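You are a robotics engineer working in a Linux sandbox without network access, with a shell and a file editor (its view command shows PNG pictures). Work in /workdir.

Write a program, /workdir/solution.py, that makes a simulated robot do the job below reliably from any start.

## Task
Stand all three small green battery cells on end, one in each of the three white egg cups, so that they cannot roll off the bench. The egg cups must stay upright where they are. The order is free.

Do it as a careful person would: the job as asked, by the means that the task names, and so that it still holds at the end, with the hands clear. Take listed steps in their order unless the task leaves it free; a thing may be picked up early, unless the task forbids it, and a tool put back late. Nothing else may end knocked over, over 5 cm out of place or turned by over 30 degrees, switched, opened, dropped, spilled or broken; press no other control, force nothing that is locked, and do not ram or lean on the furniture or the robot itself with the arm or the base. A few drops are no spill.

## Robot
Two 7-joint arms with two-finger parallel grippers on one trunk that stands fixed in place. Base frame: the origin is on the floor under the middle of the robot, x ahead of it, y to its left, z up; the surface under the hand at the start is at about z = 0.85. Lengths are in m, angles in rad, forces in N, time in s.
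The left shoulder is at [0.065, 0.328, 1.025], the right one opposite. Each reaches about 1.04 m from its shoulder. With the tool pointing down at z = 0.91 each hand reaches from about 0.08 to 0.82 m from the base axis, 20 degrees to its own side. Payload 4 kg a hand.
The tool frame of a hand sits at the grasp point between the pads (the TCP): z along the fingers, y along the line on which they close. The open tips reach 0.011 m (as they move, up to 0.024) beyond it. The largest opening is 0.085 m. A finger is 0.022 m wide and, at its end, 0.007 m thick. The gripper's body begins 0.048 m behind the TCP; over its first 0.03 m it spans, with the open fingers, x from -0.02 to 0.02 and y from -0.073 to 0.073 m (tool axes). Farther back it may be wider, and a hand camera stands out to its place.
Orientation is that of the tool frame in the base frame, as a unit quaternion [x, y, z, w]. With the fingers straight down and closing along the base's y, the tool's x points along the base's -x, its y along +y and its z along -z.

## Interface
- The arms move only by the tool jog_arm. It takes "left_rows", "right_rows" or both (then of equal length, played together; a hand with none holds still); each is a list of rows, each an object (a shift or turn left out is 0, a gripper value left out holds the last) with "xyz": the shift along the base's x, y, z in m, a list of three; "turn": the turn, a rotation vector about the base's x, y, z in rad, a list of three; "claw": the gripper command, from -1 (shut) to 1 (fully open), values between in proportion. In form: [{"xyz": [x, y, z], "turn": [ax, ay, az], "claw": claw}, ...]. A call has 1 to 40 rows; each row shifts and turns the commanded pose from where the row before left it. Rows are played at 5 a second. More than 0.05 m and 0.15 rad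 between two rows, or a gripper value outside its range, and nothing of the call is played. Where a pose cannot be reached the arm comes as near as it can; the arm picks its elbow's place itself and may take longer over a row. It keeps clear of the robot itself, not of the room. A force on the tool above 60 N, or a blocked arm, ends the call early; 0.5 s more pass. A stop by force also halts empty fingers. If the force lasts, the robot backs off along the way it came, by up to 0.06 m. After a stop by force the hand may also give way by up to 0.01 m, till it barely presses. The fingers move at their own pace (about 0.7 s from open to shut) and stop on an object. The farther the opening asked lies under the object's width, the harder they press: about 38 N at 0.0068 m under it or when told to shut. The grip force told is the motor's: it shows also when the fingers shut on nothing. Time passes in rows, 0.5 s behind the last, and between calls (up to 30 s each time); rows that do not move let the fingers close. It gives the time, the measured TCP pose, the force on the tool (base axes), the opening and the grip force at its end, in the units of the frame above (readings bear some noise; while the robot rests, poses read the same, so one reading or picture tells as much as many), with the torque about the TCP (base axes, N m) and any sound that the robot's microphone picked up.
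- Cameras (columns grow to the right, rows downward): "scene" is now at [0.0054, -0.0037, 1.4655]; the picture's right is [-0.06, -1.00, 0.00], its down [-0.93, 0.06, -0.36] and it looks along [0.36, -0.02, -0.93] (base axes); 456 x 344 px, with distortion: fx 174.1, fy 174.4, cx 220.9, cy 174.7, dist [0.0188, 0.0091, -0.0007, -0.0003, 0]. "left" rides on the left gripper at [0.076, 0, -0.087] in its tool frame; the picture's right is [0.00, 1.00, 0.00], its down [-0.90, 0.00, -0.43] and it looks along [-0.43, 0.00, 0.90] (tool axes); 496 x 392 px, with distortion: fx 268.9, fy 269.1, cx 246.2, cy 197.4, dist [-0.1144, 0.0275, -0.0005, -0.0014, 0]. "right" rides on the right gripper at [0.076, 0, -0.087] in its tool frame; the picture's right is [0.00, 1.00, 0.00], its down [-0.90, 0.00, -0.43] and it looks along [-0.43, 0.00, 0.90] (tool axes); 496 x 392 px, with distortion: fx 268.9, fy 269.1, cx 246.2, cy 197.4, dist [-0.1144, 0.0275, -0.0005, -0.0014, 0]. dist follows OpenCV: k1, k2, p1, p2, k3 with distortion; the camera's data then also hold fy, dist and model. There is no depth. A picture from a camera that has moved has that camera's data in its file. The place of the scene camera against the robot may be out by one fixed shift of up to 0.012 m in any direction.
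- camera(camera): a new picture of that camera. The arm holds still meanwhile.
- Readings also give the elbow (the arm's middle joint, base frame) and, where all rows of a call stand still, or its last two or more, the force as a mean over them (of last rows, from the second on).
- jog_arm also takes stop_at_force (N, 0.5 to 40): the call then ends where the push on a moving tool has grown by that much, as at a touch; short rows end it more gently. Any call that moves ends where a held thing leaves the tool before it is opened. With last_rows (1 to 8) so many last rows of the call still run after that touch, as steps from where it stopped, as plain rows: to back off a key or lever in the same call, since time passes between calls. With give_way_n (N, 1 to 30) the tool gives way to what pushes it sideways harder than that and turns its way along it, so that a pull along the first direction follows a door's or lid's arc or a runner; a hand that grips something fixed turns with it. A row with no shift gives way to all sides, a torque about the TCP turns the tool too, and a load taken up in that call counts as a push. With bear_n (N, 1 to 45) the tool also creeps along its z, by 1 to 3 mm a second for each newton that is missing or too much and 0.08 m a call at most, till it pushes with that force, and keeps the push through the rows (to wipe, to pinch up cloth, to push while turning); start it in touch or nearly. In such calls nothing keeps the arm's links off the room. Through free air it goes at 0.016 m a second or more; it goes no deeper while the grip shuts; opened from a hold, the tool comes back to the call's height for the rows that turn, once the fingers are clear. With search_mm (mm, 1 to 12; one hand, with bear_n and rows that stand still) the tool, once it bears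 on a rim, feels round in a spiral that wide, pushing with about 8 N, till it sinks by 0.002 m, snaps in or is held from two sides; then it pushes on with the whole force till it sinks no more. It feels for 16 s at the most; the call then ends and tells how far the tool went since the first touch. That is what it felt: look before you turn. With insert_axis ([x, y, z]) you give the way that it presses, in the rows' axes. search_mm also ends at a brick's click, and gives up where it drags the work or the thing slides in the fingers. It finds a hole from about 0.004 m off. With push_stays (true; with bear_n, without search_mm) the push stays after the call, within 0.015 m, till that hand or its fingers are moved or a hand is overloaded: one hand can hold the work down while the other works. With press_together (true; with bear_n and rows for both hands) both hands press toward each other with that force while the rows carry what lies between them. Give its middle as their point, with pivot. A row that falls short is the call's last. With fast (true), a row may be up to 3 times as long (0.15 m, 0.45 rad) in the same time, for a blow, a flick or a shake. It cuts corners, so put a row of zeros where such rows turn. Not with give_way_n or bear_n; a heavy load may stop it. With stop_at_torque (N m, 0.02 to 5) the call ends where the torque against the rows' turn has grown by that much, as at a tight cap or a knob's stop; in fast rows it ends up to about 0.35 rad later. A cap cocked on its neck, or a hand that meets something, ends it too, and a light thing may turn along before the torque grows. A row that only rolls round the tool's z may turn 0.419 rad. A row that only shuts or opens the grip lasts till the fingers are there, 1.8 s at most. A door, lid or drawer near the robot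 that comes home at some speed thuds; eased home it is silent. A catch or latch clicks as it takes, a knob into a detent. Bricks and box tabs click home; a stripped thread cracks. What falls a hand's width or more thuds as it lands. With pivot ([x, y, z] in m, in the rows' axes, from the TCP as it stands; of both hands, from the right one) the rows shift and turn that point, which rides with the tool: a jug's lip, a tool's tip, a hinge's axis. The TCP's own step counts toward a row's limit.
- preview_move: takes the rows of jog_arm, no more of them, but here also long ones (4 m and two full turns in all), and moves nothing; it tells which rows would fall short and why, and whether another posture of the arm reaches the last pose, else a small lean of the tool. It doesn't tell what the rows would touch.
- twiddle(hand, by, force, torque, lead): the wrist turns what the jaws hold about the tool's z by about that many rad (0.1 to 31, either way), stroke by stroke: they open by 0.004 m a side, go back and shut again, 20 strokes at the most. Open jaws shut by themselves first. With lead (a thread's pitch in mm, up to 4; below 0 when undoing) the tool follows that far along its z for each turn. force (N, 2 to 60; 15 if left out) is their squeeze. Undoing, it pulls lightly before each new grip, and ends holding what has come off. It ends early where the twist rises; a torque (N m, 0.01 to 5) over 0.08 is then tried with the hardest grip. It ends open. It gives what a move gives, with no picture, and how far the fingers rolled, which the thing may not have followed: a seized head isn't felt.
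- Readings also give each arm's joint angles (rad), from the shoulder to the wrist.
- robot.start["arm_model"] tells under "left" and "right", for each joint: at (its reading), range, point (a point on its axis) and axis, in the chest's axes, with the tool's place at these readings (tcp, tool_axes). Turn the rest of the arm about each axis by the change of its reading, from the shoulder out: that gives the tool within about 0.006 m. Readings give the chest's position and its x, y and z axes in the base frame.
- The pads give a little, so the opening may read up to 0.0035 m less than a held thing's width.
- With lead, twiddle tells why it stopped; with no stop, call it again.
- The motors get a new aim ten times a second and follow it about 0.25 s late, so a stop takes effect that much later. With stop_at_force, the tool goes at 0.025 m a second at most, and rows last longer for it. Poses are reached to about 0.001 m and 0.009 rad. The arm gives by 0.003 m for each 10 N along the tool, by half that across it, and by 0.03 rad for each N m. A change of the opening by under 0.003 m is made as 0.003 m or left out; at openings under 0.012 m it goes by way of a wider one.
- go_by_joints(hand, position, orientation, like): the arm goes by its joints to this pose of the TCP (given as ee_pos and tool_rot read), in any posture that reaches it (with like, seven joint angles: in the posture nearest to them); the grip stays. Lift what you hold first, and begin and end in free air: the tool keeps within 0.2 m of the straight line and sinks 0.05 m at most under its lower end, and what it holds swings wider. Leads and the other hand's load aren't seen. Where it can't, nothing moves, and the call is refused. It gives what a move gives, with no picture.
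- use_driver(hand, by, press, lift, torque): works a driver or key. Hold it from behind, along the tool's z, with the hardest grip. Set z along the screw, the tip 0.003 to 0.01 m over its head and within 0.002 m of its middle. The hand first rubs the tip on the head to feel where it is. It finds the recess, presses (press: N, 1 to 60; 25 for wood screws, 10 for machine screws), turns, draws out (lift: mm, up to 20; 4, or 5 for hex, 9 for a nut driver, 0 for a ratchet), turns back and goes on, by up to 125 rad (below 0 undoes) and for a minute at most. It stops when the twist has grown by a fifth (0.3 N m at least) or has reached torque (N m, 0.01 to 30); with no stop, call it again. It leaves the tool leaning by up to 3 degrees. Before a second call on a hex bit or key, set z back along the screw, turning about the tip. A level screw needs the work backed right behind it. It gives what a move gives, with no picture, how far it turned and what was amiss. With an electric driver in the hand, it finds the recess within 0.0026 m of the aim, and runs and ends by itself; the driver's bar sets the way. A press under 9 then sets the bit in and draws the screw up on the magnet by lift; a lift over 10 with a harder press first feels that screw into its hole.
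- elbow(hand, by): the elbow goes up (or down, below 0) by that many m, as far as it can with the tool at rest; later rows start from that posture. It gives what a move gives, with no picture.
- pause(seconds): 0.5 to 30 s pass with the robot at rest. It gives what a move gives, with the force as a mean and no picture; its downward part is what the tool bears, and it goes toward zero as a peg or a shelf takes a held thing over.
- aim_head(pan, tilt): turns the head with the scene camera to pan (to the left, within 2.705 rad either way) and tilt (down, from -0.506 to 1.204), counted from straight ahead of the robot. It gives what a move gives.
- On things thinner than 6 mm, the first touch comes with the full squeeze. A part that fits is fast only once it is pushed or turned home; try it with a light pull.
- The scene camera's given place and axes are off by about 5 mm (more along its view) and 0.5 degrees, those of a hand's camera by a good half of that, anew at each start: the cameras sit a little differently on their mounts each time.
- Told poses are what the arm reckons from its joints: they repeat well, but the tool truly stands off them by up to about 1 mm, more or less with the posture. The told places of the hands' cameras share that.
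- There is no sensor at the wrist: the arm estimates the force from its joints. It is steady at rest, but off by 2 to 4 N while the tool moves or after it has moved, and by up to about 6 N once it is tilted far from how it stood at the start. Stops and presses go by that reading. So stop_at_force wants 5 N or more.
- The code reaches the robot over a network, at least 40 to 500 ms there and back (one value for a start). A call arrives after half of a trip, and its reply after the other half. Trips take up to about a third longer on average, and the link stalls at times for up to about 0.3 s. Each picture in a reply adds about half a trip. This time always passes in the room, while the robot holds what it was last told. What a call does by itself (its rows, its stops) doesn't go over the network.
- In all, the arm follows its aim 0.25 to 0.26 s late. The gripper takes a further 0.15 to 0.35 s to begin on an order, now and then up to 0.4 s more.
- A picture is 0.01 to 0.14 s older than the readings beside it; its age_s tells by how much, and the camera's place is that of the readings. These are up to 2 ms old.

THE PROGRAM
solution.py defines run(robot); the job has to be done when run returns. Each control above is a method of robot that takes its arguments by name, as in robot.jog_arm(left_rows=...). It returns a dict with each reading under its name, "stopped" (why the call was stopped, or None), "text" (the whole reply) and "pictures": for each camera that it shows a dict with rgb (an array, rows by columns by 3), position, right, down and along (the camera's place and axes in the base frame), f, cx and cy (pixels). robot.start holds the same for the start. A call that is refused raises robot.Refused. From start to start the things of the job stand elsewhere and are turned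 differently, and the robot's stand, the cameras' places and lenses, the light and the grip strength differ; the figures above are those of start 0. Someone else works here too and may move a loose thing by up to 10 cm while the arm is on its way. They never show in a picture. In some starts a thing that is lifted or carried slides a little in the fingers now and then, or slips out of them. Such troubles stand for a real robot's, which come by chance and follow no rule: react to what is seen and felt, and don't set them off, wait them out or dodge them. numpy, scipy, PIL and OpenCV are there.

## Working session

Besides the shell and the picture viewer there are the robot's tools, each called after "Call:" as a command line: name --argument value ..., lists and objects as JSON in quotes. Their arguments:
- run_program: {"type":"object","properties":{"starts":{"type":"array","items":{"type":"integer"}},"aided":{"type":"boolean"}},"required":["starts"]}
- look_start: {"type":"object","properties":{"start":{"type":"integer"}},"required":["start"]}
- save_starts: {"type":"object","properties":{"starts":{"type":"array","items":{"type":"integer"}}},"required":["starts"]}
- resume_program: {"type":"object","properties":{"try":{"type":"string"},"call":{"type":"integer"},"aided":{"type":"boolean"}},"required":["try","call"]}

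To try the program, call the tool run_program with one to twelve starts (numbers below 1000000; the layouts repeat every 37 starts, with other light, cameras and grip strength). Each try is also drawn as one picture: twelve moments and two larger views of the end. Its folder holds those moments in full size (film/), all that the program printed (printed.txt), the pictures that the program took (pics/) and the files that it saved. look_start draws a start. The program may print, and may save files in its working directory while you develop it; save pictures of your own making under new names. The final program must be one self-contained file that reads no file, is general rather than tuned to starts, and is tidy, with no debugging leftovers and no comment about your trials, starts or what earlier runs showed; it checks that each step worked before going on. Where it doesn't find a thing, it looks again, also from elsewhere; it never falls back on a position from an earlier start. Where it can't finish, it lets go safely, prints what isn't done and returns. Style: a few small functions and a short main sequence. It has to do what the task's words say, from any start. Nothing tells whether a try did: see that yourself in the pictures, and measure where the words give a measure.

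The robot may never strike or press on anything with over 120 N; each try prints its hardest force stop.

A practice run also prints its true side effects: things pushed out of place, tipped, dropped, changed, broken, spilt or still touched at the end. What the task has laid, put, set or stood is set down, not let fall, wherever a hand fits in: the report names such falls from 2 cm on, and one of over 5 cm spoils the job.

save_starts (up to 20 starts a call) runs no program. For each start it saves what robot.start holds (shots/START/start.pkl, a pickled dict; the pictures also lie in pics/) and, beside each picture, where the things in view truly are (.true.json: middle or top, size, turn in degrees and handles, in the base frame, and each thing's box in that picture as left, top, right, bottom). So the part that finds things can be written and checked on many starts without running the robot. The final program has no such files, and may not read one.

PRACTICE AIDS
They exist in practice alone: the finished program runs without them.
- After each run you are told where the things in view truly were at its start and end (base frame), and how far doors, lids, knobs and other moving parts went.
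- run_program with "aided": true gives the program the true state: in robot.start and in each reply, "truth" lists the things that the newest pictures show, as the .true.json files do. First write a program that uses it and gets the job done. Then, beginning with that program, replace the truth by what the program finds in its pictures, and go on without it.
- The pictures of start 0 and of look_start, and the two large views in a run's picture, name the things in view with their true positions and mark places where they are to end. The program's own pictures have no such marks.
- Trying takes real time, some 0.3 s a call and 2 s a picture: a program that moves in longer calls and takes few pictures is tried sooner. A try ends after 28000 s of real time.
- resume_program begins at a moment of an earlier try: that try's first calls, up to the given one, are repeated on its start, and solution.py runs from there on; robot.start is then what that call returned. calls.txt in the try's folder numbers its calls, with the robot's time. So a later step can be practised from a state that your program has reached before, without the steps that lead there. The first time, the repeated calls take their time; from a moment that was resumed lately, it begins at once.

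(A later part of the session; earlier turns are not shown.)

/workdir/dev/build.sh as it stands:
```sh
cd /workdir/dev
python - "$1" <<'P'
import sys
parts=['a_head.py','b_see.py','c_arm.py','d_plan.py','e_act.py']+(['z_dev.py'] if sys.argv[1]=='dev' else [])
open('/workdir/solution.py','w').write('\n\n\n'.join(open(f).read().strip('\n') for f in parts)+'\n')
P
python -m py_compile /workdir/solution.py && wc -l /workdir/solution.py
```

```bash
cd /workdir; cat dev/c_arm.py; cat dev/d_plan.py
```

```text
def oriented(lean, twist):
    """The fingers-down hand, twisted about the vertical and then leant by a level rotation vector."""
    return turn(lean) @ turn(twist * UP) @ FINGERS_DOWN


def lean_and_twist(rot):
    axis = np.cross(rot[:, 2], UP)
    lean = unit(axis) * np.arctan2(np.linalg.norm(axis), -rot[2, 2])
    rest = turn(-lean) @ rot @ FINGERS_DOWN
    return lean, np.arctan2(rest[1, 0], rest[0, 0])


def line(start, goal, step=0.03, long_way=False):
    """Poses from start to goal, at most step metres and 3.2 times as many radians apart."""
    (lean0, twist0), (lean1, twist1) = lean_and_twist(start[1]), lean_and_twist(goal[1])
    twist = (twist1 - twist0 + np.pi) % (2 * np.pi) - np.pi
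    twist -= long_way * np.copysign(2 * np.pi, twist)
    shift, lean = goal[0] - start[0], lean1 - lean0
    count = int(max(np.linalg.norm(shift), np.hypot(np.linalg.norm(lean), twist) / 3.2) / step) + 1
    return [(start[0] + f * shift, oriented(lean0 + f * lean, twist0 + f * twist))
            for f in np.arange(1, count + 1) / count]


def shifted(pose, by):
    return pose[0] + by, pose[1]


def as_rows(poses):
    return [{"xyz": (b[0] - a[0]).tolist(), "turn": turn_between(a[1], b[1]).tolist()}
            for a, b in zip(poses, poses[1:])]


def hand_boxes(opening):
    """The +y half of the hand as (low, high) corners in the tool's axes; the finger comes first."""
    y, tip = opening / 2, tip_reach(opening)
    return np.array([[(-0.011, y, tip - 0.038), (0.011, y + 0.009, tip)],
                     [(-0.020, 0, -0.048), (0.020, y + 0.016, tip - 0.037)],
                     [(-0.014, 0, -0.048), (0.014, y + 0.034, tip - 0.043)],
                     [(-0.020, 0, -0.100), (0.020, 0.063 + y / 4, -0.048)],
                     [(-0.057, 0, -0.125), (0.000, 0.025, -0.080)],
                     [(0.0000, 0, -0.125), (0.100, 0.017, -0.085)],
                     [(0.0000, 0, -0.168), (0.072, 0.046, -0.133)],
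                     [(-0.042, 0, -0.350), (0.042, 0.042, -0.100)]])


def tip_reach(opening):
    return 0.0247 - 1.5 * opening ** 2


def corners(boxes):
    half = np.concatenate([boxes[:, ends, range(3)] for ends in itertools.product((0, 1), repeat=3)])
    return np.vstack([half, half * (1, -1, 1)])


def extent(pose, points):
    """The largest x and the least z of points that ride with the tool."""
    placed = pose[0] + points @ pose[1].T
    return np.array([placed[:, 0].max(), placed[:, 2].min()])


class Arm:
    def __init__(self, robot, name, mount):
        self.robot, self.name, self.mount = robot, name, mount
        self.side = 1 if name == "left" else -1
        self.model = {key: np.array(value, float) for key, value in robot.start["arm_model"][name].items()}
        self.chest = np.array(robot.start["chest position"])
        self.note(robot.start)
        self.aim = self.pose

    def note(self, reply):
        self.pose = (np.array(reply[self.name + "_ee_pos"]),
                     Rotation.from_quat(reply[self.name + "_tool_rot"]).as_matrix())
        self.joints = np.array(reply[self.name + "_joint angles"])
        self.opening = reply[self.name + "_opening"]

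    def forward(self, joints):
        """The tool's pose and each joint's point and axis."""
        model, rot, shift, points, axes = self.model, np.eye(3), self.chest, [], []
        for point, axis, angle in zip(model["point"], model["axis"], joints - model["at"]):
            points.append(rot @ point + shift)
            axes.append(rot @ axis)
            rot = rot @ turn(axis * angle)
            shift = points[-1] - rot @ point
        return rot @ model["tcp"] + shift, rot @ model["tool_axes"].T, np.array(points), np.array(axes)

    def strain(self, joints, poses, back):
        """How near the joints come to their limits, and the arm to the furniture; and the last joints."""
        (low, high), worst = self.model["range"].T, 0
        for position, orientation in poses + poses[-1:]:
            tcp, rot, points, axes = self.forward(joints)
            jacobian = np.vstack([np.cross(axes, tcp - points).T, axes.T])
            error = np.r_[position - tcp, turn_between(rot, orientation)]
            joints = joints + jacobian.T @ np.linalg.solve(jacobian @ jacobian.T + 1e-4 * np.eye(6), error)
            spare = min(*(joints - low), *(high - joints), joints[3] - 0.3)
            worst = max(worst, shortfall(spare, 0.3, 9) + shortfall(joints[5] - 0.1, 0.3, 25)
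                        + shortfall(back - points[3, 0], 0.1, 20)
                        + shortfall(points[3, 2] - BENCH - 0.1, 0.1, 20)
                        + shortfall(apart(points[5], self.chest) - 0.1, 0.05, 9))
        return worst, joints

    def route(self, start, joints, goal, back, riders):
        """The easier way round to a goal, with the riders no farther out or down than need be."""
        ends = np.array([extent(start, riders), extent(goal, riders)])
        farthest, lowest = max(back - 0.03, *ends[:, 0]), min(CARRY_HEIGHT - 0.01, *ends[:, 1])
        ways = []
        for long_way in (False, True):
            poses = [start]
            for pose in line(start, goal, 0.044, long_way):
                x, z = extent(pose, riders)
                poses += line(poses[-1], shifted(pose, [min(0, farthest - x), 0, max(0, lowest - z)]), 0.046)
            cost, last = self.strain(joints, poses, back)
            ways.append((cost + 0.02 * len(poses), poses[1:], last))
            if cost < 1:
                break
        return min(ways, key=lambda way: way[0])

    def can_follow(self, poses):
        poses = [self.aim] + poses[::-(len(poses) // 40 + 1)][::-1]
        try:
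            return "short" not in self.robot.preview_move(**{self.name + "_rows": as_rows(poses)})["text"]
        except self.robot.Refused:
            return False

    def way_to(self, goal, back=np.inf, load=()):
        riders = np.vstack([corners(hand_boxes(self.opening)), *load])
        return self.route(self.aim, self.joints, goal, back, riders)[1]

    def follow(self, poses):
        stopped = play({self: poses})
        if stopped:
            raise Setback(stopped)

    def slide(self, goal):
        self.follow(line(self.aim, goal))

    def lower(self, goal, beyond):
        """Go down to a goal and that far beyond it, or until a touch; tells the height above it."""
        near, end = shifted(goal, 0.01 * UP), shifted(goal, -beyond * UP)
        play({self: line(self.aim, near, 0.005) + line(near, end, 0.002)}, stop_at_force=6)
        return self.pose[0][2] - goal[0][2]

    def grip(self, opening):
        claw = float(np.clip(opening / 0.0427 - 1, -1, 1))
        self.note(self.robot.jog_arm(**{self.name + "_rows": [{"claw": claw}]}))

    def posed(self, position, lean, twist):
        return np.array(position) * (1, self.side, 1), oriented(-lean * LEFT, twist * self.side)

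    def straighten(self):
        """At the parking place, take up the posture that leaves all joints room."""
        if abs(self.joints - ELBOW_UP).max() > 0.7:
            with contextlib.suppress(self.robot.Refused):
                self.note(self.robot.elbow(hand=self.name, by=0.2))
                self.note(self.robot.go_by_joints(hand=self.name, position=self.aim[0].tolist(), like=ELBOW_UP,
                                                  orientation=Rotation.from_matrix(self.aim[1]).as_quat().tolist()))

    def look(self):
        return View(self.robot.camera(camera=self.name)["pictures"][self.name], self.mount)


def play(ways, **options):
    """Move one arm or both through their poses; tells why they stopped early, if they did."""
    robot, count = next(iter(ways)).robot, max(map(len, ways.values()))
    for first in range(0, count, 40):
        parts = {arm: (poses + poses[-1:] * count)[first:min(first + 40, count)] for arm, poses in ways.items()}
        reply = robot.jog_arm(**{arm.name + "_rows": as_rows([arm.aim] + parts[arm]) for arm in ways}, **options)
        for arm in ways:
            arm.note(reply)
            arm.aim = arm.pose if reply["stopped"] else parts[arm][-1]
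        if reply["stopped"]:
            return reply["stopped"]
    return None


def park(arms, back=np.inf):
    if not play({arm: arm.way_to(arm.posed(*PARKED), back) for arm in arms}):
        for arm in arms:
            arm.straighten()
def shortfall(value, enough, at_zero):
    """A cost that sets in below enough and has grown to at_zero where the value is zero."""
    return at_zero * max(0, 1 - value / enough) ** 2


def make_grasp(cost, azimuth, tilt, skew=0, camera_up=True, upends=False):
    """A grip on a cell that lies along x with its foot at the origin.

    The hand leans by tilt toward azimuth; skew is an angle that the closing fingers take out.
    """
    azimuth, tilt, skew = np.radians([azimuth, tilt, skew])
    width = LENGTH if abs(np.sin(azimuth)) > 0.5 else 2 * RADIUS
    rot = oriented(tilt * np.cross(UP, level(azimuth)), azimuth + np.pi * (not camera_up))
    depth, point = RADIUS - 0.001, (0.041 if upends else LENGTH / 2) * AHEAD
    corner = depth / np.tan(2 * tilt) * level(azimuth) - depth * UP
    offset = corner - tip_reach(width) * rot[:, 2] + 0.011 * rot[:, 0] * np.sign(rot[2, 0])
    pose, held = ((point + turn(angle * UP) @ offset, turn(angle * UP) @ rot) for angle in (skew, 0))
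    return Grasp(cost, pose, held, width * 1.1 + 0.009 + 0.03 * abs(skew), width, upends)


def upending_grasps():
    return [make_grasp(abs(tilt - 45) / 20, 0, tilt, upends=True) for tilt in (35, 45, 55)]


def moving_grasps():
    sides = itertools.product((0, 180), (15, 30, 45), (0, -18, 18, -35, 35), (True, False))
    ends = itertools.product((90, 270), (30, 45), (0,), (True, False))
    return [make_grasp(abs(skew) / 10 + (azimuth % 180) / 45 + (not camera_up) / 2, azimuth, tilt, skew, camera_up)
            for azimuth, tilt, skew, camera_up in (*sides, *ends) if camera_up or tilt < 45]


def hand_poses(cell, grip):
    """The poses in which the hand has this grip on the cell: one if it lies, else one all round it."""
    frame = turn(np.arctan2(cell.axis[1], cell.axis[0]) * UP) @ turn(-np.arcsin(cell.axis[2].clip(-1, 1)) * LEFT)
    for roll in [0] if lying(cell) else np.arange(24) * np.pi / 12:
        rot = frame @ turn(roll * AHEAD)
        yield cell.foot + rot @ grip[0], rot @ grip[1]


def hover(pose, cell):
    return shifted(pose, (CARRY_HEIGHT - cell.foot[2]) * UP)


def obstacles(scene, but_cell, but_cup=None):
    """Points on all that the hand must miss, each repeated down to the bench."""
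    ring = level(np.arange(20) * np.pi / 10)
    tops = [scene.clutter] + [cup + RIM_RADIUS * ring for cup in scene.cups if cup is not but_cup]
    tops += [cell.foot + along * cell.axis + RADIUS * (ring[::4] + UP * lying(cell))
             for cell in scene.cells if cell is not but_cell for along in np.linspace(0, LENGTH, 6)]
    points = np.vstack([np.vstack(tops) - drop * UP for drop in np.arange(0, 0.07, 0.012)])
    return points[points[:, 2] > BENCH + 0.002]


def crowding(pose, opening, points, back):
    """The cost of the hand being near the furniture, the bench or an obstacle."""
    boxes = hand_boxes(opening)
    x, z = extent(pose, corners(boxes[1:]))
    cost = shortfall(back - x, 0.02, 4) + shortfall(back - x + 0.015, 0.015, 40) + shortfall(z - BENCH, 0.012, 40)
    if cost < TOO_COSTLY:
        local = (points[apart(points, pose[0]) < 0.2] - pose[0]) @ pose[1]
        local[:, 1] = abs(local[:, 1])
        outside = np.maximum(boxes[:, :1] - local, local - boxes[:, 1:])
        gaps = np.linalg.norm(np.maximum(outside, 0), axis=2) + np.minimum(outside.max(2), 0)
        cost += shortfall(gaps[0].min(initial=1), 0.008, 10) + shortfall(gaps[1:].min(initial=1), 0.014, 16)
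    return cost


def picks(scene, cell, grasps):
    points = obstacles(scene, cell)
    for grasp in grasps:
        for pose in hand_poses(cell, grasp.pose):
            cost = grasp.cost + crowding(pose, grasp.opening, points, scene.back)
            if cost < TOO_COSTLY:
                yield cost, grasp, pose


def standing_jobs(scene, cell):
    """All ways to stand this cell in a cup that holds no other."""
    rank = sum(other.foot[1] < cell.foot[1] for other in scene.cells if other is not cell
               and not stands(other, scene.cups))
    cups = [cup for cup in sorted(scene.cups, key=lambda cup: cup[1])
            if not any(in_cup(other, cup) for other in scene.cells if other is not cell)]
    for cost, grasp, pick in picks(scene, cell, upending_grasps()):
        for k, cup in enumerate(cups):
            points, target = obstacles(scene, cell, cup), standing_in(cup)
            for place in hand_poses(target, grasp.held):
                more = abs(k - rank) + crowding(place, grasp.opening, points, scene.back)
                yield Job(cost + more, cell, grasp, pick, target, place)


def roomy_places(scene, cell):
    """Ways for this cell to lie elsewhere, clear of other things and easy to upend."""
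    points, grasp = obstacles(scene, cell), upending_grasps()[1]
    spots = grid(np.arange(scene.front + 0.045, scene.back, 0.02), np.arange(-0.24, 0.25, 0.03), BENCH + RADIUS)
    for spot in spots.reshape(-1, 3):
        room = shortfall(apart(points, spot).min() - 0.025, 0.025, 20) + shortfall(spot[0] - scene.front, 0.09, 8)
        for axis in level(np.radians(np.arange(80, 281, 20))) if room < 6 else ():
            target = Cell(spot - LENGTH / 2 * axis, axis)
            cost = room + abs(axis[1]) + 6 * apart(spot, middle(cell))
            cost += crowding(next(hand_poses(target, grasp.held)), grasp.opening + 0.01, points, scene.back - 0.01)
            if cost < 10:
                yield cost, target


def moving_jobs(scene, cell):
    """All ways to lay this cell down somewhere better."""
    points, places = obstacles(scene, cell), list(roomy_places(scene, cell))
    for cost, grasp, pick in sorted(picks(scene, cell, moving_grasps()), key=lambda way: way[0])[:12]:
        for more, target in places:
            place = next(hand_poses(target, grasp.held))
            more += MOVING_COST + crowding(place, grasp.opening, points, scene.back)
            yield Job(cost + more, cell, grasp, pick, target, place)


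def load(pose, cell):
    """The ends of a held cell in the tool's axes."""
    return (cell.foot + np.outer([0, LENGTH], cell.axis) - RADIUS * UP * lying(cell) - pose[0]) @ pose[1]


def rehearse(arm, job, back, approaches):
    """The cost of the job for this arm's joints, and the poses that it would pass."""
    hand = corners(hand_boxes(job.grasp.opening))
    above, over = hover(job.pick, job.cell), hover(job.place, job.target)
    if (arm, id(job.pick)) not in approaches:
        approaches[arm, id(job.pick)] = arm.route(arm.aim, arm.joints, above, back, hand)
    cost, poses, joints = approaches[arm, id(job.pick)]
    if cost > TOO_COSTLY:
        return NO_WAY
    dip, descent = line(above, job.pick) + line(job.pick, above), line(over, job.place)
    dip_cost, joints = arm.strain(joints, dip, back)
    carry_cost, carry, joints = arm.route(above, joints, over, back, np.vstack([hand, load(job.pick, job.cell)]))
    cost += job.cost + dip_cost + carry_cost + arm.strain(joints, descent, back)[0]
    return cost, arm, job, poses + dip + carry + descent


def rehearsals(arms, jobs, back):
    """The jobs that suit an arm, roughly the cheapest first, as (cost, arm, job, poses)."""
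    waiting = sorted((job for job in jobs if job.cost < TOO_COSTLY), key=lambda job: -job.cost)[-500:]
    ways, approaches = [], {}
    while waiting or ways:
        if ways and (not waiting or ways[-1][0] < waiting[-1].cost + 3):
            yield ways.pop()
        else:
            job = waiting.pop()
            ways += [rehearse(arm, job, back, approaches) for arm in arms]
            ways = sorted((way for way in ways if way[0] < TOO_COSTLY), key=lambda way: -way[0])


def best_standing(arms, scene, cell):
    for cost, arm, job, poses in itertools.islice(rehearsals(arms, standing_jobs(scene, cell), scene.back), 25):
        if arm.can_follow(poses):
            return cost, arm, job
    return NO_WAY


def best_moving(arms, scene, cell):
    """A move after which the cell can be stood up, at the cost of both."""
    tried = []
    for cost, arm, job, poses in itertools.islice(rehearsals(arms, moving_jobs(scene, cell), scene.back), 60):
        if all(apart(job.target.foot, way[2].target.foot) > 0.05 for way in tried) and arm.can_follow(poses):
            later = scene._replace(cells=[job.target if other is cell else other for other in scene.cells])
            tried.append((cost + best_standing(arms, later, job.target)[0], arm, job))
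            if tried[-1][0] < cost + MOVING_COST or len(tried) > 3:
                break
    return min(tried, key=lambda way: way[0], default=NO_WAY)


def plan(arms, scene):
    """The arm and the job to do next, or None for both."""
    loose = [cell for cell in scene.cells if not stands(cell, scene.cups)]
    ways = [NO_WAY] + [best_standing(arms, scene, cell) for cell in loose]
    if min(way[0] for way in ways) > MOVING_COST + 3:
        ways += [best_moving(arms, scene, cell) for cell in loose if lying(cell)]
    return min(ways, key=lambda way: way[0])[1:]
```

```bash
cd /workdir; cat dev/e_act.py; cat dev/z_dev.py; cat dev/lg.py
```

```text
def take_views(arms, shift):
    views = []
    for position, lean, twist in VIEWPOINTS:
        play({arm: arm.way_to(arm.posed(np.add(position, shift), lean, twist)) for arm in arms})
        views += [arm.look() for arm in arms]
    park(arms)
    return views


def survey(arms, mounts, back):
    """What is on the bench; looks again from elsewhere while something is missing.

    The bench is taken to be free of tall things as far back as cups and cells have been seen on it.
    """
    taken = []
    for shift in VIEWPOINT_SHIFTS:
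        taken += take_views(arms, shift)
        views = [View(view.picture, view.mount) for view in taken]
        mounts[:] = 0
        cups = find_cups(views, mounts)
        cells, front = find_cells(views, cups), find_front(views)
        if len(cups) == len(cells) == COUNT:
            break
    back = max([back] + [point[0] + 0.01 for point in cups + [middle(cell) for cell in cells]])
    return Scene(cups, cells, find_clutter(views, cups, cells, front), front, back)


def carried_along(pose, before, after):
    """The pose that is to the cell after what this one is to the cell before."""
    rot = turn(np.cross(before.axis, after.axis))
    return after.foot + rot @ (pose[0] - before.foot), rot @ pose[1]


def holds(arm, grasp):
    return grasp.width - 0.004 < arm.opening < grasp.opening - 0.005


def sticks_out(view, cell):
    """How much farther the foot of the held cell shows along its axis than expected."""
    offsets = np.arange(-0.02, 0.02, 0.0005)
    scores = body_score(view, cell.foot - np.outer(offsets, cell.axis), np.tile(cell.axis, (len(offsets), 1)), 0.014)
    return offsets[scores.argmax()] if scores.max() > 0.12 else np.inf


def in_hand(pose, ends):
    foot, top = pose[0] + ends @ pose[1].T
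    return Cell(foot, unit(top - foot))


def pick_up(arm, job, back):
    """Grip the cell where a last look from close by shows it; gives the cell as it then lies."""
    arm.grip(job.grasp.opening)
    arm.follow(arm.way_to(hover(job.pick, job.cell), back))
    cell, score = fit_cell([arm.look()], job.cell, 0.004 * LEVEL, 0.15 * LEVEL * lying(job.cell))
    if score < 0.22 or apart(middle(cell), middle(job.cell)) > 0.012 or cell.axis @ job.cell.axis < 0.96:
        raise Setback("the cell is no longer where it was")
    pick = carried_along(job.pick, job.cell, cell)
    arm.slide(hover(pick, cell))
    if arm.lower(pick, 0) > 0.003:
        raise Setback("the hand met something on its way down")
    arm.grip(0)
    if not holds(arm, job.grasp):
        raise Setback("the fingers did not close on the cell")
    return cell


def aim_at_cup(arm, job, ends):
    """The pose that stands the held cell on the cup's floor, from a look at both."""
    view = arm.look()
    out = sticks_out(view, in_hand(arm.pose, ends))
    if abs(out) > 0.004:
        raise Setback("the cell has slid in the fingers")
    rim, score = fit_rim(view, job.target.foot)
    if score < 0.5:
        raise Setback("the cup is no longer where it was")
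    if apart(rim, job.target.foot) < 0.005:
        rim = (rim + job.target.foot) / 2
    return carried_along(job.place, in_hand(job.place, ends), standing_in(rim))


def deliver(arm, job, cell, back):
    """Take the gripped cell to its target and lower it until it touches."""
    ends = (cell.foot + np.outer([0, LENGTH], cell.axis) - arm.pose[0]) @ arm.pose[1]
    if job.grasp.upends:
        out = sticks_out(arm.look(), cell)
        if abs(out) > 0.004:
            raise Setback("the fingers closed on the wrong part of the cell")
        ends = ends - out * cell.axis @ arm.pose[1]
    riders = load(arm.pose, cell)
    arm.slide(hover(arm.aim, cell))
    arm.follow(arm.way_to(hover(job.place, job.target), back, riders))
    if not holds(arm, job.grasp):
        raise Setback("the cell slipped out of the fingers")
    place = aim_at_cup(arm, job, ends) if job.grasp.upends else job.place
    arm.slide(hover(place, job.target))
    height = arm.lower(place, 0.008 * job.grasp.upends)
    if not -0.006 < height < 0.006:
        raise Setback("the cell did not touch down at the height of its target")


def rise(arm):
    """Go straight up until the whole hand is above the things on the bench."""
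    lowest = extent(arm.aim, corners(hand_boxes(arm.opening)))[1]
    if lowest < CARRY_HEIGHT - 0.01:
        arm.slide(shifted(arm.aim, (CARRY_HEIGHT + 0.005 - lowest) * UP))


def put_back(arm, job, pick, cell, back):
    """Lower a cell that can't be delivered onto the place that it came from."""
    if apart(arm.aim[0], pick[0]) > 0.003 or arm.aim[0][2] > pick[0][2] + 0.003:
        arm.slide(shifted(arm.aim, max(0, hover(job.place, job.target)[0][2] - arm.aim[0][2]) * UP))
        arm.follow(arm.way_to(hover(pick, cell), back, load(pick, cell)))
        arm.lower(pick, 0)


def carry_out(arm, job, back):
    cell = pick_up(arm, job, back)
    pick = arm.aim
    try:
        deliver(arm, job, cell, back)
    except Setback:
        if holds(arm, job.grasp):
            put_back(arm, job, pick, cell, back)
        raise


def let_go(arm, job, back):
    arm.grip(job.grasp.opening)
    rise(arm)
    park([arm], back)
    arm.grip(1)


def filled_cups(scene):
    return sum(any(stands(cell, [cup]) for cell in scene.cells) for cup in scene.cups)


def run(robot):
    mounts = np.zeros((2, 6))
    arms = [Arm(robot, name, mount) for name, mount in zip(("left", "right"), mounts)]
    for arm in arms:
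        arm.slide(shifted(arm.aim, (PARKED[0][0] - arm.aim[0][0]) * AHEAD))
    park(arms)
    scene, setbacks = survey(arms, mounts, 0), 0
    for _ in range(ROUNDS):
        if filled_cups(scene) == COUNT or setbacks > 3:
            break
        arm, job = plan(arms, scene)
        try:
            if job is None:
                raise Setback("no free way to a cell and a cup was found")
            carry_out(arm, job, scene.back)
            setbacks = 0
        except Setback as reason:
            print("Trying again:", reason)
            setbacks += 1
        if job is not None:
            let_go(arm, job, scene.back)
        scene = survey(arms, mounts, scene.back)
    missing = COUNT - filled_cups(scene)
    print(f"Not done: {missing} of the cups hold no standing cell." if missing else "All cells stand in their cups.")


import pickle, time, traceback
np.set_printoptions(precision=3, suppress=True, linewidth=200)
_LOG=[]; _TXT=open('dev.txt','w'); _T=[0]
def _say(*a): print('[%d %.0f]'%(_N[0],_T[0]),*a,file=_TXT,flush=True)
_N=[0]
class _Spy:
    def __init__(s,r): s._r=r; s.start=r.start; s.Refused=r.Refused
    def __getattr__(s,n):
        def f(**k):
            try: r=getattr(s._r,n)(**k)
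            except s.Refused as e: _say('REFUSED',n,e); raise
            _N[0]+=1; _T[0]=r.get('time_s',_T[0])
            _LOG.append((n,k,{a:b for a,b in r.items() if a!='text'}))
            if n=='preview_move' and 'short' in r['text']: _say('preview',r['text'][:260].replace('\n',' '))
            if r.get('stopped'): _say('stopped',r['stopped'][:110])
            if 'sound' in r['text']: _say('SOUND',[l for l in r['text'].split('\n') if 'sound' in l])
            return r
        return f
def _wrap(name,fmt,cls=None):
    g=getattr(cls,name) if cls else globals()[name]
    def f(*a,**k):
        r=g(*a,**k); _LOG.append(('fn',name,r if name in('survey','sticks_out','pick_up','aim_at_cup') else r[1] if name=='plan' else None,a[1].copy() if name=='survey' else None))
        t=fmt(r,*a)
        if t: _say(name,t)
        return r
    setattr(cls,name,f) if cls else globals().__setitem__(name,f)
_az=lambda v:int(np.degrees(np.arctan2(v[1],v[0]))%360)
_c=lambda c:'%s@%d/%d'%(middle(c),_az(c.axis),np.degrees(np.arcsin(np.clip(c.axis[2],-1,1))))
_wrap('survey',lambda r,arms,m,*a:'cups %s cells %s front %.3f back %.3f mounts %s'%(np.array(r.cups)[:,:2].ravel(),[_c(c) for c in r.cells],r.front,r.back,(m*1000).round().astype(int).ravel()))
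_wrap('plan',lambda r,*a:r[1] and '%s cost %.1f %s open %.3f cell %s tilt %d az %d -> %s az %d'%(r[0].name,r[1].cost,'UP' if r[1].grasp.upends else 'move',r[1].grasp.opening,_c(r[1].cell),round(np.degrees(np.arccos(-r[1].pick[1][2,2]))),_az(-r[1].pick[1][:,2]),_c(r[1].target),_az(-r[1].place[1][:,2])) or 'NONE')
_wrap('pick_up',lambda r,arm,job,b:'%s moved %s opening %.4f'%(_c(r),(middle(r)-middle(job.cell))[:2]*1000,arm.opening))
_wrap('sticks_out',lambda r,*a:'%.1f'%(r*1000))
_wrap('aim_at_cup',lambda r,arm,job,e:'shift %s opening %.4f'%((r[0]-job.place[0])*1000,arm.opening))
_wrap('lower',lambda r,arm,*a:'%.1f mm'%(r*1000),Arm)
_run=run
def run(robot):
    t=time.time()
    try: _run(_Spy(robot))
    except Exception: _say(traceback.format_exc()); print('CRASH')
    _say('end real %.0f'%(time.time()-t)); pickle.dump([tuple(tuple(x) if hasattr(x,'_fields') and False else x for x in l) for l in _LOG if l[0]!='fn'],open('log.pkl','wb'))
import sys,time,pickle,glob; sys.path.insert(0,'/workdir/dev')
import warnings; warnings.simplefilter('ignore')
exec(''.join(open('/workdir/dev/'+f).read() for f in ('a_head.py','b_see.py','c_arm.py','d_plan.py','e_act.py')))
np.set_printoptions(precision=3, suppress=True, linewidth=190)
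def surveys_of(run):
    """lists of (call index, hand, reply) of 8 survey pictures"""
    L=pickle.load(open(f'/workdir/runs/{run}/log.pkl','rb')); cur=[]
    for i,(n,k,r) in enumerate(L):
        if n=='camera' and r['pictures'][k['camera']]['position'][2]>1.12:
            cur.append((i,k['camera'],r))
            if len(cur)==8: yield cur; cur=[]
def views_of(S):
    M=np.zeros((2,6)); return [View(r['pictures'][h],M[int(h=='right')]) for _,h,r in S],M
def crop(v,p,half=0.04,size=110):
    u=v.project(p); d=np.linalg.norm(p-v.place()[0]); k=size/(2*half*269/d)
    return cv2.warpAffine(v.picture['rgb'],np.array([[k,0,size/2-k*u[0]],[0,k,size/2-k*u[1]]]),(size,size),flags=cv2.INTER_CUBIC)
```

```bash
cd /workdir; bash dev/build.sh dev
```

```text
852 /workdir/solution.py
```

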